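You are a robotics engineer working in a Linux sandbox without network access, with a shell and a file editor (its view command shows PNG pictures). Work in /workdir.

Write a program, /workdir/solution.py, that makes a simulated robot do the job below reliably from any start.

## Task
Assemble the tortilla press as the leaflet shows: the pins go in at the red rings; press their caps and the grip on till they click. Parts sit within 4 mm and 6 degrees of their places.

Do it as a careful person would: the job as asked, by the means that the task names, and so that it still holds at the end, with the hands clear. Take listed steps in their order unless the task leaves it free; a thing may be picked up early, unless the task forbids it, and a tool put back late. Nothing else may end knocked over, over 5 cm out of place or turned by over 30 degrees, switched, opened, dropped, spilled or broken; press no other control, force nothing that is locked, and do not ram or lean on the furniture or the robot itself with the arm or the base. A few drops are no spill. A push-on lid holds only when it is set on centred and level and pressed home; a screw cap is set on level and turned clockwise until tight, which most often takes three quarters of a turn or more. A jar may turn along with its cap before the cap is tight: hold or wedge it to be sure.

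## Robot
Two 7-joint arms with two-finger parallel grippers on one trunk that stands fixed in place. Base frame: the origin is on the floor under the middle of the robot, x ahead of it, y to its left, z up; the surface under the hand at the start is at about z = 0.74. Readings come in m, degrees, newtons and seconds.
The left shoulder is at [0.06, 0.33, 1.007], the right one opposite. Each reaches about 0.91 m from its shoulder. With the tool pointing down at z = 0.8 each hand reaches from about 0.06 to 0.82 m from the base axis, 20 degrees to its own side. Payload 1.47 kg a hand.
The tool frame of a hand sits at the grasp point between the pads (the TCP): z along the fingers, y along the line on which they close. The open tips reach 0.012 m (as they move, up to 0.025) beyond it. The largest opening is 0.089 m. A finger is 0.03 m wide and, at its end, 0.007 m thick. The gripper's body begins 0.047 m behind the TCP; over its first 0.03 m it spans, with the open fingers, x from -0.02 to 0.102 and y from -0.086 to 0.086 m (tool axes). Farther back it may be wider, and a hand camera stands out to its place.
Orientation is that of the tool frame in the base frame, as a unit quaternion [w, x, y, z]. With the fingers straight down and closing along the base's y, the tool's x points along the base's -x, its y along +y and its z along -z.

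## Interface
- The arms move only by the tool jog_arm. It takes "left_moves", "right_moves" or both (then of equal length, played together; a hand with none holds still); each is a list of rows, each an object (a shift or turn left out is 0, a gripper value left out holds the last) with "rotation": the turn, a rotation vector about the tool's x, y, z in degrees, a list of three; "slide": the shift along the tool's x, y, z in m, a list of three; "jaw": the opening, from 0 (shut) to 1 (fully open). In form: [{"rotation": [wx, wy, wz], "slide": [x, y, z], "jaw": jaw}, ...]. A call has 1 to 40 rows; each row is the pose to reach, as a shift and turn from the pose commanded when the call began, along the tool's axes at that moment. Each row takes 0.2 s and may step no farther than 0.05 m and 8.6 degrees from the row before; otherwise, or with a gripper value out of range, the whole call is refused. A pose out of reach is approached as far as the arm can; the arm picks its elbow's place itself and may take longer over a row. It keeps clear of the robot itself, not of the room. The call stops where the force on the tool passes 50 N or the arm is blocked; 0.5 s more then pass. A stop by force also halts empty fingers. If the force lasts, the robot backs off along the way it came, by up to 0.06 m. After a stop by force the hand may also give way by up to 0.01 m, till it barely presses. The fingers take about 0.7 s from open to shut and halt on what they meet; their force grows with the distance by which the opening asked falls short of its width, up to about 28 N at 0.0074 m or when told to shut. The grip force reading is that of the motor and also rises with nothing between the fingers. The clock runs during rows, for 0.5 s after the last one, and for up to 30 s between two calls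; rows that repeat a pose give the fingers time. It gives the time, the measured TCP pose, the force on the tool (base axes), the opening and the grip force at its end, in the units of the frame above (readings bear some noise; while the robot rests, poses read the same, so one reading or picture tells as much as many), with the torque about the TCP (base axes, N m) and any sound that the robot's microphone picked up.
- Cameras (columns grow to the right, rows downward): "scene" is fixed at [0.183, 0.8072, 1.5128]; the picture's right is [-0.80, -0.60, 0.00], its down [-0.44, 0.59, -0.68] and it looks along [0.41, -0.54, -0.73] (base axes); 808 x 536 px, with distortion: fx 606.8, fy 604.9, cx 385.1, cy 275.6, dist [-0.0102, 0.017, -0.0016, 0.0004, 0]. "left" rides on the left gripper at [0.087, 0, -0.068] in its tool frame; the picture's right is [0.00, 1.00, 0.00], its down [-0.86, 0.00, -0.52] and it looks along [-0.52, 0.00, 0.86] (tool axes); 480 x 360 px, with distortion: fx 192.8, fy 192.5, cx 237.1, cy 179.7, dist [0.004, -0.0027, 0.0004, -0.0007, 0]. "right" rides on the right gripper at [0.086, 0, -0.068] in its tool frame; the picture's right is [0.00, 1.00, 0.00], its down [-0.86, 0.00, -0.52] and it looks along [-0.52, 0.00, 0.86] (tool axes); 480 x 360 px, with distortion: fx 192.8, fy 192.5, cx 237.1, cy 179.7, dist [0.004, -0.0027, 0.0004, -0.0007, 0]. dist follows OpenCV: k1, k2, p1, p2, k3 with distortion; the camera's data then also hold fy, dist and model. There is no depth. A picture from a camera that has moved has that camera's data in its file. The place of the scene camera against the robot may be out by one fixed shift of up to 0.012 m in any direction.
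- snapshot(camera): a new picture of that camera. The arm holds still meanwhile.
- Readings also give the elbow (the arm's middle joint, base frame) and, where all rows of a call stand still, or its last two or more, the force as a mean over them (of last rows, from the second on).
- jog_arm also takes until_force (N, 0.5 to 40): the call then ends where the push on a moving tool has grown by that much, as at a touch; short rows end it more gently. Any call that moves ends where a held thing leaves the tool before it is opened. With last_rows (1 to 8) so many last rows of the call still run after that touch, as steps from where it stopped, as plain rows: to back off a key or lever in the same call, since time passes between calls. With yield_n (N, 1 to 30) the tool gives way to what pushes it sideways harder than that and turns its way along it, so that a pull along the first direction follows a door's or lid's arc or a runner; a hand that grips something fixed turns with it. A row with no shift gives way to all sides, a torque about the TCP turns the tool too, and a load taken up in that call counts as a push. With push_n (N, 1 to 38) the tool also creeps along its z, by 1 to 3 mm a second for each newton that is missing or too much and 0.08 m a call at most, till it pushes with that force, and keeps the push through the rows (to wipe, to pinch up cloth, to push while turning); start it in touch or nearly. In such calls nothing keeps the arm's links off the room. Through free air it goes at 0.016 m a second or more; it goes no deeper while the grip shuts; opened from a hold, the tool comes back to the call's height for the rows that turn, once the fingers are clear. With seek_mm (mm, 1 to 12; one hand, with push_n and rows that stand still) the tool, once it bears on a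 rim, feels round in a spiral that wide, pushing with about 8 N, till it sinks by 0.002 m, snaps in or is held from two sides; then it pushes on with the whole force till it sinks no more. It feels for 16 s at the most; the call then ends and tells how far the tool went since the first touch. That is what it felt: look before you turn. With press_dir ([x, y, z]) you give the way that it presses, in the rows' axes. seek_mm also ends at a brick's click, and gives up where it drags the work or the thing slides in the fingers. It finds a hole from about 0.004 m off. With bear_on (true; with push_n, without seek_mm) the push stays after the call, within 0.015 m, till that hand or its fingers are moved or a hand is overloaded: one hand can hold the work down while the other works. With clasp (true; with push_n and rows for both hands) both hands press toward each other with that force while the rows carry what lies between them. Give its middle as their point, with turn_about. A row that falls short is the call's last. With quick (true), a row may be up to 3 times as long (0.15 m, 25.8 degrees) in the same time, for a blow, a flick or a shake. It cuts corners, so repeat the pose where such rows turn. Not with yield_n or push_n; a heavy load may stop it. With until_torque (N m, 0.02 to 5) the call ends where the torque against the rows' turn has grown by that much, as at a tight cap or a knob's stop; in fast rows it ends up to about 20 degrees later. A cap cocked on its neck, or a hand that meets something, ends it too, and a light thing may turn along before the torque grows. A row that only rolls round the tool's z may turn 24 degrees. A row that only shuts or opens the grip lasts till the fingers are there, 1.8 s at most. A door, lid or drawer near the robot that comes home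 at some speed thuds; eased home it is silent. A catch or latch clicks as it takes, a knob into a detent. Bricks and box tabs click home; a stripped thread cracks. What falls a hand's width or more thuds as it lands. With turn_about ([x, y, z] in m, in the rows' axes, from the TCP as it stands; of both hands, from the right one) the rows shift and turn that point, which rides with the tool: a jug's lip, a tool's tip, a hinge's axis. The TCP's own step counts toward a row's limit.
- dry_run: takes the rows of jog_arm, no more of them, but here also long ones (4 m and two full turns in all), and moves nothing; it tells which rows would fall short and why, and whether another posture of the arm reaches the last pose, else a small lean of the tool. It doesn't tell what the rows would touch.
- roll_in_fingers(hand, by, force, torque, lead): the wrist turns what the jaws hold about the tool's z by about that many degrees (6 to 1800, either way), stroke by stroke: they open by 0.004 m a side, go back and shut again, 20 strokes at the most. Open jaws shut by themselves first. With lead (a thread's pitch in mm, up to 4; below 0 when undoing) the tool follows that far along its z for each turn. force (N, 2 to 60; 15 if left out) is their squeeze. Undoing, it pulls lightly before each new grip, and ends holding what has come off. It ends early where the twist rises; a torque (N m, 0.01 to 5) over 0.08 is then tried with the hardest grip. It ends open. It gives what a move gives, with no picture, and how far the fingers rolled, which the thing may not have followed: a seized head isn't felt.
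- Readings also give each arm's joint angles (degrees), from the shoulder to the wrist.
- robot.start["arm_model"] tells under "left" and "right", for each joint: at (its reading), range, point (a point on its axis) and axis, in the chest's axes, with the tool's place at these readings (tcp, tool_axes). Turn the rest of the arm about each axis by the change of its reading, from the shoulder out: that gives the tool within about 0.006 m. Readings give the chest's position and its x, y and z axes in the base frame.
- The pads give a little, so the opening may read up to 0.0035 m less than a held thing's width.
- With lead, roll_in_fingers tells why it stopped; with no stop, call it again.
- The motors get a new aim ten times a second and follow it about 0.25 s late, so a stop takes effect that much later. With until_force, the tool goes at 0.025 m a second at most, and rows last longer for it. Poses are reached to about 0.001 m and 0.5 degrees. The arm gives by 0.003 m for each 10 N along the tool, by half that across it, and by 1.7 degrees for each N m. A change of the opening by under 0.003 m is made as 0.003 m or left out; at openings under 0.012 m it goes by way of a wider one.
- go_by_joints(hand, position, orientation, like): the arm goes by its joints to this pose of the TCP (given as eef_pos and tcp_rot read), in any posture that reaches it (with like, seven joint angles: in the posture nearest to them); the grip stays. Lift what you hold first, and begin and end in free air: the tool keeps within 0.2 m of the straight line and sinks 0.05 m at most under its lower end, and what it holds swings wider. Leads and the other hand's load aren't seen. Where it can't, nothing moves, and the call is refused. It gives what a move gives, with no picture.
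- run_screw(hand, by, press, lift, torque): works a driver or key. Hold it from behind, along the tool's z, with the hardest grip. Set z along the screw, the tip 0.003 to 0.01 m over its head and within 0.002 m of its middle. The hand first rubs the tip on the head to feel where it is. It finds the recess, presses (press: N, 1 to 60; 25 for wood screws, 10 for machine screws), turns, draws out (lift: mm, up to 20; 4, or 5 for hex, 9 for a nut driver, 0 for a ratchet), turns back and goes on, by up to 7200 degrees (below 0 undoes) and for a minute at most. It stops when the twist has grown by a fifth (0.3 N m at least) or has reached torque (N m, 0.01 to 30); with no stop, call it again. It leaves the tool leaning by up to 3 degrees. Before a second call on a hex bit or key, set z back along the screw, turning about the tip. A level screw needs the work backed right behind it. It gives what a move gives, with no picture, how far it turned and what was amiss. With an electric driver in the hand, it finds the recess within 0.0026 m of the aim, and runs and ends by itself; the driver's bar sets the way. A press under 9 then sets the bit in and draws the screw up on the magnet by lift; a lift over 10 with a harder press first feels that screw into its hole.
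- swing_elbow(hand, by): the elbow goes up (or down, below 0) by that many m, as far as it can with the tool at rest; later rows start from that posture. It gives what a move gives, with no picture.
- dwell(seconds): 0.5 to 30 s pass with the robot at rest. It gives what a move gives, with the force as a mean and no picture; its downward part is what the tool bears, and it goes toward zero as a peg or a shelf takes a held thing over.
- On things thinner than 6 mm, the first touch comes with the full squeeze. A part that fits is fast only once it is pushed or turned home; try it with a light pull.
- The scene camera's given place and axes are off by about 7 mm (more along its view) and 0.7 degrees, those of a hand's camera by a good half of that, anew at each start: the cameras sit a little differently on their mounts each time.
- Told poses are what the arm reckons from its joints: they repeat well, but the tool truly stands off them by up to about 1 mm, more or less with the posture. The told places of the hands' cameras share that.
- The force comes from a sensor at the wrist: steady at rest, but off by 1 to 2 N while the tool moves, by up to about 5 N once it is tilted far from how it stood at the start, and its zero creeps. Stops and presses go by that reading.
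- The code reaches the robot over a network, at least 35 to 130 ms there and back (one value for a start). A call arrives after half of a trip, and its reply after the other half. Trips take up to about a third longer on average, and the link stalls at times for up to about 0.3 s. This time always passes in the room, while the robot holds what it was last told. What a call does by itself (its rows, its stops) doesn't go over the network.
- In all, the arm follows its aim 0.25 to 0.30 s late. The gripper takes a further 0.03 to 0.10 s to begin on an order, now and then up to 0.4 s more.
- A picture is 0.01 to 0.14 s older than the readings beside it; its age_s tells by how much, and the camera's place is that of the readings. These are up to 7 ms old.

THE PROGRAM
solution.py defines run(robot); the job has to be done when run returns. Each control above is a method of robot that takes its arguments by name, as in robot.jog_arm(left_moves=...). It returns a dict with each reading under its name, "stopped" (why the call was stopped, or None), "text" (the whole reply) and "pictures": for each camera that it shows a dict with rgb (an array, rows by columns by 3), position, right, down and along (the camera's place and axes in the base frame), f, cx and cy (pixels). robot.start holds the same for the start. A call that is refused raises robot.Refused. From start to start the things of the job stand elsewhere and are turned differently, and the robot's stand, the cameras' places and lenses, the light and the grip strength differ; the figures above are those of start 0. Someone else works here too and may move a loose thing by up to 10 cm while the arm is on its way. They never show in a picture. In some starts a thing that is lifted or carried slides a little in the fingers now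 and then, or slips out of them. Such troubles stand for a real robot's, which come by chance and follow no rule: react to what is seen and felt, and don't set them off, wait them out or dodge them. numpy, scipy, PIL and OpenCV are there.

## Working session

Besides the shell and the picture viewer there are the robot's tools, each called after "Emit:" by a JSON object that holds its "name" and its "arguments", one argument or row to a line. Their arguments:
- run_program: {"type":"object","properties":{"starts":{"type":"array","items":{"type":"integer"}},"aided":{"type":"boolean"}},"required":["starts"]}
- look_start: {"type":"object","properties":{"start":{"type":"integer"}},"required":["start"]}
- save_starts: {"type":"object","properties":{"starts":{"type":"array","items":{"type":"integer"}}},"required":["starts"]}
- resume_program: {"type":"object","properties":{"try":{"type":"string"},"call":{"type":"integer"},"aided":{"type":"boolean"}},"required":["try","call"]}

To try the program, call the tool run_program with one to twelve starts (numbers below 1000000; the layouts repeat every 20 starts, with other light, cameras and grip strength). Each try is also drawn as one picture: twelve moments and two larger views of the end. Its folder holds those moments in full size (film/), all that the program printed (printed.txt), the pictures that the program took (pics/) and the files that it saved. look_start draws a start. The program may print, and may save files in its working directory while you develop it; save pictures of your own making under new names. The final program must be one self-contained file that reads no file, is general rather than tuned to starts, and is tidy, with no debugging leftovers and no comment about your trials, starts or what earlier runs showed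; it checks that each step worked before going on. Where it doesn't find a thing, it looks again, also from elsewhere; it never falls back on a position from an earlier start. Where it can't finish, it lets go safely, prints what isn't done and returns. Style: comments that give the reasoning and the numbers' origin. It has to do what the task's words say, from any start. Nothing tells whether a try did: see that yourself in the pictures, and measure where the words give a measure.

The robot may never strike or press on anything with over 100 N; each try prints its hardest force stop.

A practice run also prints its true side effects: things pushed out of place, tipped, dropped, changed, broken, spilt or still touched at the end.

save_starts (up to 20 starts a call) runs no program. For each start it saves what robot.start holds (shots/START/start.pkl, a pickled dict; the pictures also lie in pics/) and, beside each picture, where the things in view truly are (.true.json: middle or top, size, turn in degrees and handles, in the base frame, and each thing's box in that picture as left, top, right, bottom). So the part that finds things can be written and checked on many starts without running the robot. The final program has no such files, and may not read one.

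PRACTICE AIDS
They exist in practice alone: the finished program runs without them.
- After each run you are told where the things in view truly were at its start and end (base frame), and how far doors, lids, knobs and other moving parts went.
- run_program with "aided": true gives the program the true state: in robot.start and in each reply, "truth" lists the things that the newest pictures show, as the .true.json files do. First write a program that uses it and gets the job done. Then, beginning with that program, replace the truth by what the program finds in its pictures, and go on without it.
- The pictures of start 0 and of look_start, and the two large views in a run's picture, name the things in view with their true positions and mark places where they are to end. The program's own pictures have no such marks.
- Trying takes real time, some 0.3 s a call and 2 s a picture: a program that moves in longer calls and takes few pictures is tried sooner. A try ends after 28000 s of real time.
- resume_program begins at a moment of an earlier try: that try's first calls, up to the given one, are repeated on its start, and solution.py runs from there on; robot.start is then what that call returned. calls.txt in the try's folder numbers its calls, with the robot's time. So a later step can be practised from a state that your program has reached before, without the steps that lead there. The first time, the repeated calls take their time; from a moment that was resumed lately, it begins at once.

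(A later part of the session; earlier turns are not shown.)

```bash
cd /workdir && ls src dev runs && wc -l src/* && cat src/a_geometry.py src/b_parts.py
```

```text
dev:
build.sh
lg.sh
lib.py
rec.py
show.py
t1.py
t2.py
t3.py
t4.py
t5.py
t6.py
t7.py
t8.py
x_survey.py

runs:
002_start0
003_start0
004_start6
005_start20
005_start21
005_start22
005_start23
005_start25
005_start26
005_start28
005_start30
005_start32
005_start35
005_start37
005_start39
006_start23
006_start28
007_start23
007_start28

src:
a_geometry.py
b_parts.py
c_vision.py
d_world.py
e_arms.py
f_planner.py
g_handler.py
h_job.py
  211 src/a_geometry.py
  158 src/b_parts.py
  396 src/c_vision.py
  154 src/d_world.py
  137 src/e_arms.py
  268 src/f_planner.py
  282 src/g_handler.py
  234 src/h_job.py
 1840 total
"""Assemble a tortilla press with two arms.

The leaflet's order is: lid on the base, pin through the short posts, its cap, lever between the
tall posts, pin through them, its cap, grip on the lever's peg. Pins enter at the red rings.

Every part has a model made of convex solids. It is found by its colour and outline, then measured
by fitting the model's edges to the pictures of the hand cameras. Grasps are not fixed: they are
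chosen from many, by reach and clearance, both where the part lies and where it is to go. Each step
ends with a look at its result, and is repeated from the state that this look shows if it failed.

Poses are 4 x 4 matrices in metres, angles are degrees, and model dimensions are millimetres.
"""
import contextlib
import copy
import itertools
from functools import cached_property, lru_cache

import cv2
import numpy as np
from numpy.linalg import inv, norm
from scipy.spatial import ConvexHull
from scipy.spatial.transform import Rotation

MM = 1e-3
BENCH = 0.74  # height of the work surface, from the task
UP = np.array([0.0, 0.0, 1.0])
SIDE = {"left": 1, "right": -1}
OTHER = {"left": "right", "right": "left"}


class Setback(Exception):
    """An action did not go as planned; the step can be tried again after a new look."""


# ---------------------------------------------------------------------------------------- geometry

def unit(v):
    return v / np.maximum(norm(v, axis=-1, keepdims=True), 1e-12)


def ramp(value, zero, one):
    """0 at `zero`, 1 at `one`, linear between them and constant outside."""
    return np.clip((value - zero) / (one - zero), 0, 1)


def wrap(angle):
    return (angle + 180) % 360 - 180


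def pose_of(place, rotation):
    pose = np.eye(4)
    pose[:3, :3], pose[:3, 3] = rotation.as_matrix(), place
    return pose


def frame(x=0.0, y=0.0, z=0.0, yaw=0.0, pitch=0.0, roll=0.0):
    return pose_of((x, y, z), Rotation.from_euler("ZYX", (yaw, pitch, roll), degrees=True))


def twist(step):
    """The pose for a shift and a rotation vector (in radians), as six numbers."""
    return pose_of(step[:3], Rotation.from_rotvec(step[3:]))


def untwist(pose):
    return np.r_[pose[:3, 3], Rotation.from_matrix(pose[:3, :3]).as_rotvec()]


def carry(pose, points):
    """Points as seen from outside one pose, or outside each of a stack of poses."""
    if pose.ndim == 2:
        return points @ pose[:3, :3].T + pose[:3, 3]
    return points @ np.swapaxes(pose[..., :3, :3], -1, -2) + pose[..., None, :3, 3]


def shifted(pose, by):
    moved = pose.copy()
    moved[..., :3, 3] += by
    return moved


def apart(a, b):
    """Distance and angle between two poses."""
    step = untwist(inv(a) @ b)
    return norm(step[:3]), np.degrees(norm(step[3:]))


def between(a, b, share):
    return a @ twist(share * untwist(inv(a) @ b))


def heading(vector):
    return np.degrees(np.arctan2(vector[..., 1], vector[..., 0]))


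def box(xs, ys, zs):
    return np.array(list(itertools.product(xs, ys, zs)), float) * MM


def rod(stations, sides, axis=0, at=(0, 0, 0)):
    """A prism or cone along one axis, from (place on the axis, width across flats) pairs."""
    angles = (np.arange(sides) + 0.5) * 2 * np.pi / sides
    ring = np.c_[np.cos(angles), np.sin(angles)] / 2 / np.cos(np.pi / sides)
    corners = np.vstack([np.c_[np.full(sides, place), ring * width] for place, width in stations])
    return (np.roll(corners, axis, axis=1) + at) * MM


class Shape:
    """A union of convex solids, with points along its edges for edge fitting and clearance tests.

    `circles` are holes and painted rings on upright faces: (centre, outward normal, diameter).
    """

    def __init__(self, solids, circles=(), spacing=4 * MM):
        self.solids = solids
        self.corners = np.vstack(solids)
        self.low, self.high = self.corners.min(0), self.corners.max(0)
        hulls = [ConvexHull(solid) for solid in solids]
        planes = [np.unique(hull.equations.round(6), axis=0) for hull in hulls]
        self.planes = np.vstack(planes)
        self.first_plane = np.cumsum([0] + [len(p) for p in planes[:-1]])
        rows = [row for index, hull in enumerate(hulls) for row in self._edges(hull, index, spacing)]
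        for centre, normal, diameter in circles:
            across = np.cross(normal, UP)
            for angle in np.arange(16) * np.pi / 8:
                out = UP * np.cos(angle) + across * np.sin(angle)
                rows.append(np.r_[(centre + out * diameter / 2) * MM, np.cross(normal, out),
                                  normal, normal, 1, diameter * MM * np.pi / 16, -1])
        rows = np.array(rows)
        self.points, self.tangents, self.normal_a, self.normal_b = np.split(rows[:, :12], 4, axis=1)
        self.sharp, self.lengths, self.solid_of = rows[:, 12] > 0, rows[:, 13], rows[:, 14].astype(int)
        # An evenly spread rank for each point, to thin them out in far views (golden ratio steps).
        self.rank = np.arange(len(rows)) * 0.618034 % 1

    @staticmethod
    def _edges(hull, index, spacing):
        for facet, corners in enumerate(hull.simplices):
            for opposite, neighbour in enumerate(hull.neighbors[facet]):
                a, b = hull.equations[facet, :3], hull.equations[neighbour, :3]
                if neighbour < facet or a @ b > 0.9995:
                    continue
                start, end = hull.points[np.delete(corners, opposite)]
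                length = norm(end - start)
                count = max(1, int(length / spacing))
                sharp = a @ b < 0.85  # facets of round parts show only on the outline
                for share in (np.arange(count) + 0.5) / count:
                    yield np.r_[start + share * (end - start), (end - start) / length, a, b, sharp,
                                length / count, index]

    def distance(self, points):
        """Distance of points from the shape, negative inside; beside a corner it errs low."""
        heights = points @ self.planes[:, :3].T + self.planes[:, 3]
        return np.maximum.reduceat(heights, self.first_plane, axis=-1).min(-1)

    def near(self, points, within):
        """Like distance, but only up to `within`, which spares the work for far points."""
        close = ((points > self.low - within) & (points < self.high + within)).all(-1)
        result = np.full(close.shape, within)
        if close.any():
            result[close] = np.minimum(self.distance(points[close]), within)
        return result

    def hides(self, eye, points, grown=0.0):
        """Whether the line from each point to the eye passes through the shape."""
        height = points @ self.planes[:, :3].T + self.planes[:, 3] - grown
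        rate = (eye - points) @ self.planes[:, :3].T
        crossing = -height / np.where(rate == 0, 1e-12, rate)
        enter = np.maximum.reduceat(np.where(rate < 0, crossing, 0), self.first_plane, axis=1)
        leave = np.minimum.reduceat(np.where(rate < 0, 1, crossing), self.first_plane, axis=1)
        return (np.maximum(enter, 0) < np.minimum(leave, 1)).any(1)


def gap(shape, pose, obstacles, within=0.03):
    """The least distance between a shape and (shape, pose) obstacles, counted up to `within`."""
    least = within
    for other, other_pose in obstacles:
        relative = inv(other_pose) @ pose
        corners = carry(relative, shape.corners)
        if (corners.min(0) > other.high + within).any() or (corners.max(0) < other.low - within).any():
            continue
        least = min(least, other.near(np.vstack([corners, carry(relative, shape.points)]), within).min(),
                    shape.near(carry(inv(relative), other.points), within).min())
    return least


def corner_gaps(shape, poses, obstacles, within=0.01):
    """A quick, hopeful version of gap for many poses at once, from the shape's corners alone."""
    corners = carry(poses, shape.corners)
    low, high = corners.reshape(-1, 3).min(0, initial=9), corners.reshape(-1, 3).max(0, initial=-9)
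    least = np.full(poses.shape[:-2], within)
    for other, pose in obstacles:
        span = carry(pose, other.corners)
        if (span.min(0) < high + within).all() and (span.max(0) > low - within).all():
            least = np.minimum(least, other.near(carry(inv(pose), corners), within).min(-1))
    return least


def cheapest(costs, extra, limit=np.inf, slack=0.0):
    """The least sum of a table of costs and a slow `extra(*index) -> (cost, result)`, and its result.

    Once there is a result, entries that could beat it by no more than `slack` are passed over.
    """
    best = limit, None
    for flat in np.argsort(costs, axis=None):
        index = np.unravel_index(flat, costs.shape)
        if costs[index] + slack * (best[1] is not None) >= best[0]:
            break
        cost, result = extra(*index)
        if costs[index] + cost < best[0]:
            best = costs[index] + cost, result
    return best

# ------------------------------------------------------------------------------------------ models
# All dimensions were measured on pictures of the parts and of the gripper, taken from many sides.

OPEN = 0.089  # largest opening
PAD_HALF_WIDTH, PAD_LENGTH, PAD_THICKNESS = 14.8, 38, 7.4
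# The told place of either hand camera in its tool frame (picture right, down, along).
TOLD_MOUNT = twist(np.array([0.0866, 0, -0.0679, -0.4259, -0.4262, 1.5286]))


def tip_reach(opening):
    """How far the fingertips stand beyond the TCP: they swing on 55 mm links, 12 mm when open."""
    return (12 + np.sqrt(55 ** 2 - (opening / MM / 2 - 9) ** 2) - 42.04) * MM


@lru_cache(maxsize=None)
def _hand_shape(millimetres, with_camera):
    tip, y, x = tip_reach(millimetres * MM) / MM, millimetres / 2, PAD_HALF_WIDTH
    root = tip - PAD_LENGTH
    solids = [box((-20, 20), (-50, 50), (-47, -80))]
    for k in (1, -1):
        solids += [box((-x, x), (k * y, k * (y + PAD_THICKNESS)), (tip, root)),
                   box((-10, 10), (k * y, k * (y + 11.5)), (tip - 12, root)),
                   np.vstack([box((-17, 17), (k * y, k * (y + 17)), (root, -60)),
                              box((-17, 17), (k * (y + 42),), (root - 18, -60))])]
    if with_camera:
        solids += [np.vstack([box((-20, 20), (-50, 50), (-80,)), box((-42, 42), (-52, 52), (-110, -170))]),
                   rod([(-300, 104), (-170, 104)], 8, axis=2),
                   np.vstack([box((65, 115), (-25, 25), (-52, -105)), box((30,), (-12, 12), (-130, -150))])]
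    return Shape(solids, spacing=6 * MM)


def hand_shape(opening, with_camera=True):
    """Fingers, links and body in the tool frame; with the camera also the wrist."""
    return _hand_shape(int(round(np.clip(opening, 0, OPEN) / MM)), with_camera)


class Pinch:
    """Two opposite faces that the pads can take: the frame's y is the line of closing."""

    def __init__(self, pose, width, half_x, half_z, slides):
        self.pose, self.width, self.slides = pose, width * MM, slides
        self.face = box(np.arange(1 - half_x, half_x, 2), (0,), np.linspace(-0.9, 0.9, 7) * half_z)
        self.most_covered = min(1, PAD_HALF_WIDTH / half_x)


class Kind:
    """What is known about one sort of part.

    outlines: for the search, (poses in which it can lie on a level, height, rectangles of its top view)
    turns:    angles by which an outline is ambiguous
    bore:     where along x its mouth is, and how wide
    """

    def __init__(self, shape, colour, outlines, turns, pinches=(), bore=None):
        self.shape, self.colour, self.outlines = shape, colour, outlines
        self.turns, self.pinches, self.bore = turns, pinches, bore
        # Points well inside the solids: wherever they are seen, the part's colour must show.
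        middles = np.array([solid.mean(0) for solid in shape.solids])
        keep = (shape.solid_of >= 0) & (shape.rank < 150 / len(shape.rank))
        self.inside = 0.6 * shape.points[keep] + 0.4 * middles[shape.solid_of[keep]]


# The press frame has its origin on the bench under the middle of the plate, x toward the red
# rings and y toward the short posts. Both bores are given as (y, z).
LID_BORE, LEVER_BORE = (116.5, 54.3), (-117.2, 91.0)
POST_INNER, POST_OUTER, POST_NEAR, POST_FAR = 19.6, 41.4, 97, 137
PLATE_TOP, SHORT_TOP, TALL_TOP = 28.9, 74.3, 110.7
RIB_TOP, LID_HOLE = 46.0, (116.3, 24.3)  # in the lid's frame: origin under the middle of its plate
LEVER_HALF, LEVER_HIGH, LEVER_HOLE = 97, 27.5, (-79.4, 14.2)  # origin under the middle of the bar
PEG_END = 126
HEAD_HALF, PIN_END = 8.3, 107  # pins, caps and the grip point along x, the way that they go on
CAP_HALF, CAP_DEPTH = 9.3, 13
GRIP_HALF = 34.5


def base_kind():
    solids, circles = [box((-94.6, 94.6), (-94.6, 94.6), (4, PLATE_TOP))], []
    for end, top, (y, z) in ((1, SHORT_TOP, LID_BORE), (-1, TALL_TOP, LEVER_BORE)):
        span = (end * POST_NEAR, end * POST_FAR)
        solids.append(box((-POST_INNER, POST_INNER), span, (4, 27.2)))
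        circles.append((np.array([POST_OUTER, y, z]), (1, 0, 0), 33))
        for k in (1, -1):
            solids.append(box((k * POST_INNER, k * POST_OUTER), span, (4, top)))
            circles += [(np.array([k * POST_OUTER, y, z]), (k, 0, 0), 11),
                        (np.array([k * POST_INNER, y, z]), (-k, 0, 0), 11)]
    # To slide the base, the pads take the top 30 mm of a post across its 40 mm side.
    pinches = [Pinch(frame(k * 30.5 * MM, end * 117 * MM, (top - 15) * MM), 40, 11, 15, (0,))
               for k in (1, -1) for end, top in ((1, SHORT_TOP), (-1, TALL_TOP))]
    outline = ([np.eye(4)], PLATE_TOP, [(-95, 95, -95, 95), (-41, 41, -137, 137)])
    return Kind(Shape(solids, circles), "brown", [outline], (0, 90, 180, 270), pinches)


def lid_kind():
    half = 17.7
    shape = Shape([box((-94.5, 94.5), (-94.5, 94.5), (0, 16.6)),
                   box((-half, half), (-84.5, 98), (16.6, RIB_TOP)),
                   box((-half, half), (99.3, 135), (5, RIB_TOP))],
                  [(np.array([k * half, *LID_HOLE]), (k, 0, 0), 11) for k in (1, -1)])
    # The tongue puts the centre of mass 9 mm off the middle of the plate.
    pinch = Pinch(frame(0, 9 * MM, 32 * MM, yaw=90), 2 * half, 15, 14, (0,))
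    outline = ([np.eye(4)], 17, [(-95, 95, -95, 95), (-18, 18, 95, 135)])
    return Kind(shape, "tan", [outline], (0, 90, 180, 270), [pinch])


def lever_kind():
    half, middle = 17.8, LEVER_HOLE[1]
    shape = Shape([box((-half, half), (-LEVER_HALF, LEVER_HALF), (0, LEVER_HIGH)),
                   rod([(LEVER_HALF, 11.6), (PEG_END - 4, 11.6), (PEG_END, 8)], 16, 1, (0, 0, middle))],
                  [(np.array([k * half, *LEVER_HOLE]), (k, 0, 0), 11) for k in (1, -1)])
    pinches = [Pinch(frame(0, 3 * MM, 14 * MM, yaw=90), 2 * half, 94, 13, range(-30, 61, 15))]
    outline = ([np.eye(4)], 20, [(-18, 18, -97, 97), (-6, 6, 97, 126)])
    return Kind(shape, "tan", [outline], (0, 180), pinches)


def flats(width, half_length, slides, rolls=(0,)):
    """Pinches on opposite flats of an octagon that lies along x; a flat is 0.414 widths wide."""
    return [Pinch(frame(roll=roll), width, half_length, 0.207 * width, slides) for roll in rolls]


def pin_kind():
    shape = Shape([rod([(-HEAD_HALF, 21), (HEAD_HALF, 21)], 8),
                   rod([(HEAD_HALF, 9.9), (PIN_END - 5, 9.9), (PIN_END, 5.6)], 16)], spacing=3 * MM)
    # It lies level in its rest; on the bench it dips by (21 - 9.9) / 2 over its shaft's length.
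    rectangles = [(-8, 8, -10, 10), (8, 106, -5, 5)]
    outlines = [([frame(z=11 * MM, pitch=3.4)], 9, rectangles), ([frame(z=20.3 * MM)], 20, rectangles)]
    return Kind(shape, "grey", outlines, (0,), flats(21, HEAD_HALF, range(-15, 16, 3)))


def cap_kind():
    shape = Shape([rod([(-CAP_HALF - 1.5, 18), (-CAP_HALF, 21), (CAP_HALF, 21)], 8)], spacing=2.5 * MM)
    rests = [frame(z=10.5 * MM), frame(z=CAP_HALF * MM, pitch=90), frame(z=(CAP_HALF + 1.5) * MM, pitch=-90)]
    pinches = flats(21, CAP_HALF, range(-15, 16, 3), (0, 45, 90, 135))
    pinches.append(Pinch(frame(x=-0.7 * MM, yaw=90), 2 * CAP_HALF + 1.5, 8, 8, (-5, 0, 5)))
    outline = (rests[:1], 11, [(-11, 11, -11, 11)])
    return Kind(shape, "dark", [outline], range(0, 180, 30), pinches, (CAP_HALF, 10.3))


def grip_kind():
    shape = Shape([rod([(-GRIP_HALF, 24.9), (GRIP_HALF, 24.9)], 8)], spacing=3 * MM)
    outline = ([frame(z=12.5 * MM)], 13, [(-35, 35, -13, 13)])
    return Kind(shape, "red", [outline], (0,), flats(24.9, GRIP_HALF, range(-15, 16, 5)), (GRIP_HALF, 14))


def rest_kind():
    shape = Shape([box((k * 22, k * 30), (-41.8, 41.8), (0, 20.8)) for k in (1, -1)])
    return Kind(shape, "tan", [], (0,))


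class Part:
    """One thing on the bench."""

    def __init__(self, name, kind):
        self.name, self.kind, self.shape = name, kind, kind.shape
        self.pose = self.last_place = None
        self.mouth_known = False  # from afar, the two ends of a cap or the grip look alike
        # While it is held: by which hand, the tool's pose in the part's frame, the width, and whence.
        self.hand = self.grasp = self.width = self.origin = None
```

```bash
cd /workdir && cat src/d_world.py src/e_arms.py
```

```text
# ------------------------------------------------------------------------------------------- world

# In a good view a true pose reaches an agreement of 0.5 to 0.9, and a false one stays under 0.35.
# A grazing view past the fingers gives less, and can only bear out a pose that is already known.
CONVINCING, FAIR = 0.4, 0.25


class World:
    """Where everything is, as far as the pictures have shown it."""

    def __init__(self):
        pin, cap = pin_kind(), cap_kind()
        self.base, self.lid = Part("base", base_kind()), Part("lid", lid_kind())
        self.lever, self.grip = Part("lever", lever_kind()), Part("grip", grip_kind())
        self.pins, self.caps = [Part("pin", pin) for _ in "12"], [Part("cap", cap) for _ in "12"]
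        self.parts = [self.base, self.lid, self.lever, self.grip, *self.pins, *self.caps]
        self.rest = Part("pin rest", rest_kind())
        self.mounted = []  # what rides on the base
        self.room = [(Shape([box((200, 1200), (-800, 1000), (-50, 0))], spacing=1), frame(z=BENCH))]
        self.inland = self.bare = None  # distances from the bench's edge, and from all that is not wood

    def things(self, *without):
        """The (shape, pose) of the parts and the pin rest, as far as they are known."""
        return [(part.shape, part.pose) for part in self.parts + [self.rest]
                if part.pose is not None and part not in without]

    def obstacles(self, *without):
        return self.things(*without) + self.room

    def map_room(self, views):
        """Find the bench top and the leaflet that stands on it."""
        def hull_of(mask):
            mask = cv2.morphologyEx(mask.astype(np.uint8), cv2.MORPH_OPEN, np.ones((5, 5), np.uint8))
            contours = cv2.findContours(mask, cv2.RETR_EXTERNAL, cv2.CHAIN_APPROX_SIMPLE)[0]
            return cv2.convexHull(max(contours, key=cv2.contourArea)) if contours else None

        def depth_in(mask):
            return cv2.distanceTransform(np.pad(mask, 1), cv2.DIST_L2, 5)[1:-1, 1:-1] * CELL

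        wood = plan_view(views, "wood", BENCH)[0] > 0.5
        bench = hull_of(wood)
        if bench is None:
            raise Setback("the bench is not to be seen")
        top = cv2.fillConvexPoly(np.zeros(PLAN.shape[:2], np.uint8), bench, 1)
        # A pipe runs up the back wall and stands 0.08 m into the bench: keep in front of that.
        wall = PLAN[bench[:, 0, 1].max(), 0, 0] - 0.085
        self.room[1:] = [(Shape([box((0, 300), (-800, 1000), (0, 800))], spacing=1), frame(wall, 0, BENCH))]
        sheet = hull_of((plan_view(views, "white", BENCH)[0] > 0.5) & (PLAN[..., 0] > wall - 0.3))
        if sheet is not None:
            # The leaflet's foot is the longest side of the white patch that faces the robot.
            ends = cv2.approxPolyDP(sheet, 2, True)[:, 0, ::-1] * CELL + PLAN[0, 0]
            sides = [(a, b) for a, b in zip(ends, np.roll(ends, 1, axis=0))
                     if abs(b[0] - a[0]) < 0.6 * abs(b[1] - a[1]) and a[0] + b[0] < 2 * ends[:, 0].mean()]
            if sides:
                a, b = sorted(max(sides, key=lambda side: norm(side[1] - side[0])), key=lambda end: end[1])
                half = norm(b - a) / MM / 2
                span = (min(-half, half - 420) if half < 180 else -half) - 10, max(half, 420 - half) + 10
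                # It is an A3 sheet, 265 mm high, that leans back by at least 100 mm.
                wedge = np.vstack([box((0, 250), span, (0,)), box((100, 130), span, (270,))])
                pose = frame(*(a + b) / 2, BENCH, heading(b - a) - 90)
                self.room.append((Shape([wedge], spacing=0.02), pose))
        points = np.dstack([PLAN, np.full(PLAN.shape[:2], BENCH + 0.002)])
        for shape, pose in self.room[1:]:
            top[shape.distance(carry(inv(pose), points)) < 0] = 0
        self.inland = depth_in(top)
        self.bare = depth_in(top & cv2.medianBlur(wood.astype(np.uint8), 9))  # the median drops plank joints

    def relief(self, part):
        """The height of what a part could lie on, over the plan."""
        heights = np.full(PLAN.shape[:2], BENCH, np.float32)
        solids = [carry(other.pose, solid) for other in (self.base, self.lid, self.lever)
                  if other.pose is not None and other is not part and not other.hand
                  for solid in other.shape.solids]
        for solid in sorted(solids, key=lambda corners: corners[:, 2].max()):
            outline = cv2.convexHull(cell_of(solid)[:, ::-1].round().astype(np.int32))
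            cv2.fillConvexPoly(heights, outline, float(solid[:, 2].max()))
        return heights

    def riders(self, part, pose):
        """The parts that would go along with `part` to a new pose, and where they would be."""
        if part is not self.base:
            return {}
        return {rider: pose @ inv(part.pose) @ rider.pose for rider in self.mounted if not rider.hand}

    def put(self, part, pose):
        for moved, its_pose in {part: pose, **self.riders(part, pose)}.items():
            moved.pose, moved.last_place = its_pose, its_pose[:2, 3]

    def best_fit(self, part, guesses, views, errors=on_level, count=3):
        """Fit from each guess, in the `count` views that show it best; the best (agreement, pose)."""
        results = [(0.0, None)]
        for guess in guesses:
            riders = self.riders(part, guess)
            others = self.things(part, *riders) + [(rider.shape, pose) for rider, pose in riders.items()]
            inside = carry(guess, part.kind.inside)
            worth = [view.shows(inside, others).mean() ** 2 / norm(view.eye - guess[:3, 3]) for view in views]
            chosen = [views[k] for k in np.argsort(worth)[::-1][:count] if worth[k] > 0]
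            if chosen:
                pose = fit_pose(part, guess, errors(guess), chosen, others)
                results.append((agreement(part, pose, chosen, others), pose))
        return max(results, key=lambda result: result[0])

    def refit(self, part, guess, views, firm, loose):
        """Fit with small errors, unless the views plainly say that the part has shifted by large ones."""
        near, far = (self.best_fit(part, [guess], views, lambda _: errors) for errors in (firm, loose))
        return far if far[0] > max(near[0] + 0.08, FAIR) else near

    def search(self, part, views, count=3):
        """Find a loose part anywhere on the bench. Returns whether it was found."""
        kind, family = part.kind, {"grey": "dark"}
        outlines, colour = kind.outlines, kind.colour
        if part is self.base and self.lid in self.mounted:  # the lid hides the base's plate
            outlines, colour = [([np.eye(4)], PLATE_TOP + 17, self.lid.kind.outlines[0][2])], "tan"
        others = [other for other in self.parts if other is not part and other.pose is not None
                  and not (part is self.base and other in self.mounted)]
        alike = [(other.shape, other.pose) for other in others
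                 if family.get(other.kind.colour, other.kind.colour) == family.get(colour, colour)]
        relief = self.relief(part) if part is not self.base else np.full(PLAN.shape[:2], BENCH)
        candidates = []
        for rests, height, rectangles in outlines:
            layer = plan_view(views, colour, relief + height * MM, alike)[0]
            for score, cell, yaw in outline_matches(layer, rectangles, self.inland > 0.005, 8):
                candidates.append((score, [frame(*PLAN[cell], relief[cell], yaw + turn) @ rest
                                           for turn in kind.turns for rest in rests]))
        best, found, leading = CONVINCING, None, 0
        for score, guesses in sorted(candidates, key=lambda candidate: -candidate[0]):
            if score < 0.85 * leading:
                break
            fit, pose = self.best_fit(part, guesses, views, count=count)
            middle = carry(pose, part.kind.inside.mean(0)) if fit > best else None
            if fit > best and all(other.shape.distance(carry(inv(other.pose), middle)) > 0 for other in others):
                best, found, leading = fit, pose, score
        if found is not None:
            self.put(part, found)
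            part.mouth_known = kind.bore is None
        return found is not None

    def recognise(self, part, views):
        """Measure a loose part where it is thought to be, or else search the views for it."""
        if part.pose is not None:
            turns = part.kind.turns if part.kind.bore is None and part is not self.base else (0,)
            fit, pose = self.best_fit(part, [part.pose @ frame(yaw=turn) for turn in turns], views)
            if fit > CONVINCING:
                self.put(part, pose)
                return True
        return self.search(part, views)

    def find_rest(self, views):
        """The rest lies under the middle of a pin's shaft, 27 mm to one side."""
        guesses = [frame(*carry(pin.pose, np.array([55, side, 0]) * MM)[:2], BENCH, heading(pin.pose[:, 0]))
                   for pin in self.pins if pin.pose is not None and pin not in self.mounted
                   for side in (27, -27)]
        self.rest.pose = self.best_fit(self.rest, guesses, views)[1]

# -------------------------------------------------------------------------------------------- arms

FINGERS_DOWN = np.diag([-1.0, 1, -1, 1])  # with the camera looking along x


def tool_at(place, spin=0.0, lean=(0.0, 0.0)):
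    """A tool pose: fingers down, the camera facing `spin`, then leant by a rotation vector's x and y."""
    turn = Rotation.from_rotvec([*lean, 0], degrees=True) * Rotation.from_euler("z", spin, degrees=True)
    return pose_of(place, turn) @ FINGERS_DOWN


def spin_and_lean(tool):
    fingers = tool[:3, 2]
    lean = unit(np.cross(-UP, fingers))[:2] * np.degrees(np.arccos(np.clip(-fingers[2], -1, 1)))
    return heading((inv(tool_at((0, 0, 0), 0, lean)) @ tool)[:, 0] * (1, -1, 1, 1)), lean


def posture(hand, tools):
    """Estimate the shoulder-to-wrist distance and the last joint's angle, with the elbow up.

    Lengths are those of robot.start["arm_model"]: upper arm 0.298, forearm 0.351 with its axis 13
    degrees off that line, and the wrist 0.247 behind the TCP and 0.076 beside the tool's axis.
    """
    axis = tools[..., :3, 2]
    flange = tools[..., :3, 3] - 0.247 * axis - (0.06, 0.33 * SIDE[hand], 1.007)

    def across(vector):
        return vector - (vector * axis).sum(-1, keepdims=True) * axis

    outward = offset = unit(across(flange))
    for _ in range(3):
        wrist = flange - 0.076 * offset
        span = norm(wrist, axis=-1, keepdims=True)
        bend = np.arccos(np.clip((span ** 2 + 0.351 ** 2 - 0.298 ** 2) / (2 * span * 0.351), -1, 1))
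        pitch = np.arcsin(wrist[..., 2:] / span) - bend - np.radians(13)
        forearm = np.concatenate([unit(wrist[..., :2]) * np.cos(pitch), np.sin(pitch)], -1)
        offset = unit(across(forearm) + 0.35 * outward)  # the elbow swings to keep the wrist outward
    roll = np.arctan2((tools[..., :3, 1] * offset).sum(-1), (tools[..., :3, 0] * offset).sum(-1))
    return span[..., 0], SIDE[hand] * np.degrees(roll)


class Arms:
    """The robot's readings and its plain moves."""

    def __init__(self, robot):
        self.robot = robot
        self.tool, self.opening, self.force, self.roll = {}, {}, {}, {}
        self.failed = {hand: [] for hand in SIDE}  # poses that proved out of reach
        self.clicked = False
        self.read(robot.start)

    def read(self, reply):
        for hand in SIDE:
            w, x, y, z = reply[f"{hand}_tcp_rot"]
            self.tool[hand] = pose_of(reply[f"{hand}_eef_pos"], Rotation.from_quat([x, y, z, w]))
            self.opening[hand] = reply[f"{hand}_width"]
            self.force[hand] = np.array(reply.get(f"{hand}_mean force", reply[f"{hand}_force"]))
            self.roll[hand] = reply[f"{hand}_joint angles"][6]
        self.clicked |= "click" in reply["text"]
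        return reply.get("stopped")

    def strain(self, hand, tools):
        """A cost for poses near the end of the reach (0.649) or of the last joint, or far from upright."""
        span, roll = posture(hand, tools)
        lean = np.degrees(np.arccos(np.clip(-tools[..., 2, 2], -1, 1)))
        cost = 1.5 * ramp(span, 0.55, 0.635) ** 2 + ramp(np.abs(roll), 110, 168) ** 2 + 0.4 * (lean / 45) ** 2
        out = (span > 0.635) | (span < 0.27) | (np.abs(roll) > 168) | (lean > 56)
        for pose in self.failed[hand]:
            out |= norm(tools[..., :3, :] - pose[:3], axis=-2) @ (1, 1, 1, 6) < 0.9
        return np.where(out, np.inf, cost)

    def rows(self, hand, poses):
        rows, last = [], np.zeros(3)
        for pose in poses:
            step = untwist(inv(self.tool[hand]) @ pose)
            turn = np.degrees(step[3:])
            last = min((turn, turn - 360 * unit(turn)), key=lambda option: norm(option - last))
            rows.append({"slide": step[:3].tolist(), "rotation": last.tolist()})
        return rows

    def follow(self, hand, waypoints, opening=None, pace=0.035, **options):
        """Go through the waypoints at `pace` metres a row. Returns why the move stopped, or None."""
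        poses, last = [], self.tool[hand]
        for waypoint in waypoints:
            distance, angle = apart(last, waypoint)
            count = int(max(distance / pace, angle / 7.5)) + 1
            poses += [between(last, waypoint, (k + 1) / count) for k in range(count)]
            last = waypoint
        while poses:
            chunk, poses = poses[:30], poses[30:]
            rows = self.rows(hand, chunk + chunk[-1:] * 2)  # repeated rows let the arm settle
            if opening is not None:
                rows[0]["jaw"] = float(np.clip(opening / OPEN, 0, 1))
            stopped = self.read(self.robot.jog_arm(**{f"{hand}_moves": rows}, **options))
            distance, angle = apart(self.tool[hand], chunk[-1])
            if stopped or distance > 0.01 or angle > 5:
                return stopped or "the arm fell short"
        return None

    def set_jaw(self, hand, opening):
        self.read(self.robot.jog_arm(**{f"{hand}_moves": [{"jaw": float(np.clip(opening / OPEN, 0, 1))}] * 2}))

    def shift_both(self, shifts):
        """Shift each hand by a few millimetres in the base frame, and read the forces at rest."""
        moves = {f"{hand}_moves": [{"slide": (self.tool[hand][:3, :3].T @ shift).tolist()}] * 4
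                 for hand, shift in shifts.items()}
        return self.read(self.robot.jog_arm(**moves))

    def reaches(self, hand, waypoints):
        if len(waypoints) > 40:  # the most that one call takes
            waypoints = waypoints[1:-4:2] + waypoints[-4:]
        reply = self.robot.dry_run(**{f"{hand}_moves": self.rows(hand, waypoints)})
        return "fall short" not in reply["text"]

    def raise_elbow(self, hand):
        self.read(self.robot.swing_elbow(hand=hand, by=0.2))

    def reset_posture(self, hand):
        """Long turns make the elbow drift inward: bring it up and a little out again, in free air."""
        tool = self.tool[hand]
        bearing = -SIDE[hand] * heading(tool[:3, 3] - (0.06, 0.33 * SIDE[hand], 0))
        x, y, z, w = Rotation.from_matrix(tool[:3, :3]).as_quat()
        like = [float(bearing - 20), 20, 25, 100, -10, 75, float(posture(hand, tool)[1])]
        with contextlib.suppress(self.robot.Refused):
            self.read(self.robot.go_by_joints(hand=hand, position=tool[:3, 3].tolist(), orientation=[w, x, y, z],
                                              like=like))

    def arc(self, hand, start, goal):
        """Poses from one to the other, spinning the way round that the last joint allows."""
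        (spin, lean), (end_spin, end_lean) = spin_and_lean(start), spin_and_lean(goal)
        expected = SIDE[hand] * (posture(hand, goal)[1] - self.roll[hand])
        turn = expected + wrap(end_spin - spin - expected)
        count = int(max(norm(goal[:3, 3] - start[:3, 3]) / 0.03, (abs(turn) + norm(end_lean - lean)) / 13)) + 1
        return [tool_at(start[:3, 3] + share * (goal[:3, 3] - start[:3, 3]), spin + share * turn,
                        lean + share * (end_lean - lean)) for share in np.linspace(0, 1, count + 1)]
```

```bash
cd /workdir && cat src/f_planner.py
```

```text
# ---------------------------------------------------------------------------------------- planning

SPARE, RELEASE = 9 * MM, 5 * MM  # the jaws open this much wider than a part, to take it and to leave it
HALF_HOVER, HOVER = frame(z=-20 * MM), frame(z=-45 * MM)  # the latter has the grasp point in mid-picture
CRUISE = BENCH + 0.135  # what travels stays 24 mm over the tall posts, wherever they may have been put
ROLLS = range(-45, 46, 15)


class Seat:
    """A part's place in the press: `home` in the frame of the `anchor`, the part that takes it.

    stops: the distances from home, in mm, at which the part halts for a look on its way in
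    butt:  for a push fit, the face that the other hand must back: (part, point on it, half its height)
    """

    def __init__(self, name, part, anchor, home, stops, butt=None):
        self.name, self.part, self.anchor, self.home, self.butt = name, part, anchor, home, butt
        self.stops = np.array(stops) * MM
        self.axial = part.kind.colour != "tan"  # the lid and the lever come from above

    @property
    def way(self):
        return (self.anchor.pose @ self.home)[:3, 0] if self.axial else -UP

    def target(self, short=0.0):
        """The part's pose `short` of home; a round part keeps the roll that it has."""
        pose = self.anchor.pose @ self.home
        if self.axial:
            turn = inv(pose) @ self.part.pose
            pose = pose @ frame(roll=np.degrees(np.arctan2(turn[2, 1] - turn[1, 2], turn[1, 1] + turn[2, 2])))
        return shifted(pose, -short * self.way)

    def misfit(self):
        """How far the part is short of home, how far it is off its line, and by what angle."""
        short = (self.target()[:3, 3] - self.part.pose[:3, 3]) @ self.way
        return (short, *apart(self.target(short), self.part.pose))


class Goal:
    """Where a part is to go: a stack of equally good poses, and the straight run into them.

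    sight: a point in the part's frame that the hand's camera should see
    props: the poses, with their costs, in which the other hand could back the push
    """

    def __init__(self, poses, run_in, sight=None, props=None):
        self.poses, self.run_in, self.sight, self.props = poses, run_in, sight, props


@lru_cache(maxsize=None)
def grasps_of(kind):
    """All directions from which a kind of part can be pinched, 15 degrees apart.

    Returns a typical tool pose for each, and for each the width and the poses and costs of its
    offsets: along the faces, and with the fingertips 0 to 12 mm past their middle.
    """
    typical, options = [], []
    for pinch, tilt, flip in itertools.product(kind.pinches, range(0, 360, 15), (0, 180)):
        turn, tip = frame(pitch=tilt) @ frame(yaw=flip), tip_reach(pinch.width)
        offsets = box(pinch.slides, (0,), range(0, 13, 2))
        poses = shifted(np.tile(turn, (len(offsets), 1, 1)),
                        offsets * (1, 0, 0) + (offsets[:, 2:] - tip) * turn[:3, 2])
        face = carry(inv(poses), pinch.face)
        covered = ((np.abs(face[..., 0]) < PAD_HALF_WIDTH * MM) & (face[..., 2] < tip)).mean(1)
        covered = np.minimum(covered / pinch.most_covered, 1)
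        costs = 3 * (1 - covered) ** 2 + 10 * np.abs(face[..., 0].mean(1)) + 15 * (12 * MM - offsets[:, 2])
        typical.append(pinch.pose @ turn @ frame(z=6 * MM - tip))
        options.append((pinch.width, pinch.pose @ poses, np.where(covered > 0.35, costs, np.inf)))
    return np.array(typical), options


@lru_cache(maxsize=None)
def fingertip_poses(half_height):
    """Poses of the shut hand that bear on an upright face at the origin and push along x, and costs.

    Leaning forward, the front edge of the tips meets the middle of the face. Leaning back, the
    fingers hook over its upper edge, which is less sure but reaches farther.
    """
    poses, costs = [], []
    for tilt, roll, flip in itertools.product((-30, -15, 15, 30, 45), ROLLS, (1, -1)):
        contact, overlap = (0, 0) if tilt > 0 else (half_height * MM, (half_height + 4) * MM)
        poses.append(frame(roll=roll) @ frame(z=contact, pitch=-tilt) @ FINGERS_DOWN
                     @ frame(PAD_HALF_WIDTH * MM, 0, overlap - tip_reach(0), yaw=90 - 90 * flip))
        costs.append(0.4 * (tilt < 0) + 0.2 * (flip < 0))
    return np.array(poses), np.array(costs)


def tightness(gaps):
    """A cost for small clearances; the told poses and the fits are each good to about 1 mm."""
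    return np.where(gaps < 1.5 * MM, np.inf, 0.6 * ramp(gaps, 6 * MM, 1.5 * MM) ** 2)


def crowding(hand, tools, other_tools):
    """A cost for how near the two hands, their cameras and their forearms come to each other."""
    def limb(side, poses):
        points = carry(poses, np.array([(0.09, 0, -0.08), (0, 0, -0.15), (0, 0, -0.25)]))
        forearm = (0.06, 0.33 * SIDE[side], 1.3) - points[..., 2:, :]  # toward the raised elbow
        return np.concatenate([points, points[..., 2:, :] + forearm * np.c_[[0.12, 0.25, 0.4, 0.55]]], -2)

    least = norm(limb(hand, tools)[..., None, :] - limb(OTHER[hand], other_tools)[..., None, :, :],
                 axis=-1).min((-2, -1))
    return np.where(least < 0.135, np.inf, 2 * ramp(least, 0.25, 0.135) ** 2)  # the links are 0.11 thick


class Planner:
    """Chooses hands, grasps and places. Costs are near 0 for what is easy, and 1 or more for what is hard."""

    def __init__(self, world, arms):
        self.world, self.arms = world, arms

    def effort(self, hand, tools):
        """The strain of working at these poses, and of coming down to them from the cruising height."""
        costs = np.full(tools.shape[:-2], np.inf)
        steep = tools[..., 2, 2] < -0.5
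        above = tools[steep] @ HOVER
        above[:, 2, 3] = np.maximum(above[:, 2, 3], CRUISE + 0.03)
        costs[steep] = np.maximum(self.arms.strain(hand, tools[steep]), self.arms.strain(hand, above))
        return costs

    def props(self, seat):
        """The clear poses in which a hand can back the push into a seat, and their costs."""
        part, point, half_height = seat.butt
        poses, costs = fingertip_poses(half_height)
        poses = frame(*carry(seat.anchor.pose, point), heading(-seat.way)) @ poses
        obstacles = self.world.obstacles(part, seat.part)
        gaps = [min(gap(hand_shape(0), shifted(pose, back * seat.way), obstacles, 0.01) for back in (0, 0.025))
                for pose in poses]
        return poses, costs + tightness(np.array(gaps))

    def prop_costs(self, hand, props, other_tools):
        poses, costs = props
        return costs + self.effort(hand, poses) + crowding(hand, poses, other_tools[..., None, :, :])

    def goal_for(self, seat):
        home, run_in = seat.anchor.pose @ seat.home, -seat.way * seat.stops[0]
        if not seat.axial:
            return Goal(home[None], run_in)
        # A pin or a cap may lie on any of its eight flats, so every roll about its axis is tried.
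        poses = np.array([home @ frame(roll=roll) for roll in range(0, 360, 15)])
        ahead = np.array([seat.part.shape.high[0] + 10 * MM, 0, 0])
        return Goal(poses, run_in, ahead, self.props(seat) if seat.butt else None)

    def goal_costs(self, goal, grasps):
        """A table over hands, the goal's poses and the grasps."""
        tools = goal.poses[:, None] @ grasps
        costs = np.array([np.maximum(self.effort(hand, tools), self.effort(hand, shifted(tools, goal.run_in)))
                          for hand in SIDE])
        if goal.sight is not None:
            _, down, along = carry(inv(grasps @ TOLD_MOUNT), goal.sight[None])[:, 0].T
            costs += 3 * ((down > 0.6 * along) | (down < -0.75 * along))
        if goal.props is not None:
            for table, hand in zip(costs, SIDE):
                able = np.isfinite(table)
                table[able] += self.prop_costs(OTHER[hand], goal.props, tools[able]).min(-1, initial=np.inf)
        return costs

    def transfer(self, part, start, goal, limit=np.inf):
        """The best way to take a part from `start` to a goal: its cost, and (hand, grasp, width, end).

        A part that is already held keeps its hand and grasp.
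        """
        obstacles = self.world.obstacles(part, *self.world.riders(part, start))
        if part.hand:
            typical, options = part.grasp[None], [(part.width, part.grasp[None], np.zeros(1))]
            taking = np.array([[0 if hand == part.hand else np.inf] for hand in SIDE])
        else:
            typical, options = grasps_of(part.kind)
            taking = np.array([self.effort(hand, start @ typical) for hand in SIDE])

        def best_offset(side, end, direction):
            width, grasps, costs = options[direction]
            end = goal.poses[end]
            # The hand is tested shut on its run in, and open on its ways to the part and from it.
            tests = [(hand_shape(width), shifted(end, share * goal.run_in), np.eye(4), obstacles)
                     for share in (0, 0.5, 1)]
            for pose, spare in [(end, RELEASE)] + [(start, SPARE)] * (not part.hand):
                around = obstacles + [(rider.shape, at) for rider, at in self.world.riders(part, pose).items()]
                tests += [(hand_shape(width + spare), pose, back, around) for back in (np.eye(4), HALF_HOVER, HOVER)]
            tests.append((hand_shape(width + 14 * MM), np.eye(4), np.eye(4), [(part.shape, np.eye(4))]))
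            hoped = np.where(np.isfinite(costs), 0.0, np.inf)
            for shape, pose, back, things in tests:
                able = np.isfinite(hoped)
                hoped[able] = np.maximum(hoped[able], tightness(corner_gaps(shape, pose @ grasps[able] @ back, things)))

            def exactly(k):
                least = min(gap(shape, pose @ grasps[k] @ back, things, 0.006) for shape, pose, back, things in tests)
                return tightness(least) - hoped[k], (list(SIDE)[side], grasps[k], width, end)

            return cheapest(costs + hoped, exactly, slack=0.2)

        return cheapest(taking[:, None] + self.goal_costs(goal, typical), best_offset, limit, slack=0.6)

    def free_poses(self, part):
        """Poses in which a part can be laid on bare bench, with room for the fingers round it."""
        lying = part.kind.outlines[0][0][0]
        poses = np.array([frame(0, 0, BENCH, yaw) @ lying for yaw in range(0, 360, 30)])
        places = PLAN[::12, ::12][self.world.bare[::12, ::12] > 0.03]
        poses = np.vstack([shifted(poses, (x, y, 0)) for x, y in places] or [poses[:0]])
        corners = carry(poses, part.shape.corners)
        free = (read_plan(self.world.inland, corners) > 0.04) & (read_plan(self.world.bare, corners) > 0.01)
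        poses = poses[free.all(1)]
        return poses[corner_gaps(part.shape, poses, self.world.things(part), 0.03) >= 0.03]

    def first_leg(self, part, goal):
        """The transfer to make now, and whether it ends at the goal or at a halfway place on the bench.

        A stop on the way lets the other hand take over, or the same one take the part another way.
        """
        direct, plan = self.transfer(part, part.pose, goal)
        detour = 1.5  # the cost put on handling a part twice
        if direct > detour + 1.5 and (goal.sight is not None or plan is None):
            typical, stages = grasps_of(part.kind)[0], self.free_poses(part)
            there = np.array([self.effort(hand, stages[:, None] @ typical) for hand in SIDE])
            taking = np.array([self.effort(hand, part.pose @ typical) for hand in SIDE])
            legs = [(there + ends[:, None]).min((0, 2)) for ends in (taking, self.goal_costs(goal, typical).min(1))]
            tried = itertools.count()

            def both_legs(k):
                if next(tried) > 25:
                    return np.inf, None
                first, leg = self.transfer(part, part.pose, Goal(stages[k][None], 0.03 * UP), legs[0][k] + 2)
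                second, onward = self.transfer(part, stages[k], goal, legs[1][k] + 2)
                return (first + second - legs[0][k] - legs[1][k] if leg and onward else np.inf), leg

            way = norm(stages[:, :3, 3] - part.pose[:3, 3], axis=1)
            leg = cheapest(legs[0] + legs[1] + way + detour, both_legs, direct - 0.6, slack=1.5)[1]
            if leg:
                return leg, False
        if plan is None:
            raise Setback(f"there is no way to take the {part.name}")
        return plan, True

    def press_effort(self, base, presses):
        """How hard it is to get both hands to the two ends of each push fit, with the base at that pose."""
        tips, tip_costs = fingertip_poses(10)
        total = 0
        for ends in presses:
            tools = base @ ends[:, None] @ tips
            costs = tip_costs + np.where(corner_gaps(hand_shape(0), tools, self.world.room[1:]) < 0.01, np.inf, 0)
            total += min((costs[0, :, None] + self.effort(hand, tools[0])[:, None]
                          + self.prop_costs(OTHER[hand], (tools[1], costs[1]), tools[0])).min() for hand in SIDE)
        return total

    def better_station(self, presses):
        """A transfer that slides the base to where the hands can work on it, or None if it does well enough."""
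        world, base = self.world, self.world.base
        now = self.press_effort(base.pose, presses)
        if now < 1.5 * len(presses):
            return None
        steps = range(-100, 101, 20)
        poses = np.array([shifted(base.pose @ frame(yaw=yaw), shift) for shift in box(steps, steps, (0,))
                          for yaw in range(-20, 21, 10)])
        others = world.things(base, *world.mounted) + world.room[1:]
        poses = poses[(read_plan(world.inland, carry(poses, base.shape.corners)) > 0.015).all(1)
                      & (corner_gaps(base.shape, poses, others, 0.012) >= 0.012)]
        costs = [15 * distance + angle / 40 for distance, angle in (apart(base.pose, pose) for pose in poses)]

        def outcome(k):
            effort = self.press_effort(poses[k], presses)
            if effort + costs[k] > now - 0.5 or any(gap(base.shape, between(base.pose, poses[k], share), others)
                                                    < 0.01 for share in (0.5, 1)):
                return np.inf, None
            plan = self.transfer(base, base.pose, Goal(poses[k][None], np.zeros(3)))[1]
            return (effort if plan else np.inf), plan

        return cheapest(np.array(costs), outcome, now, slack=0.5 * len(presses))[1]
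```

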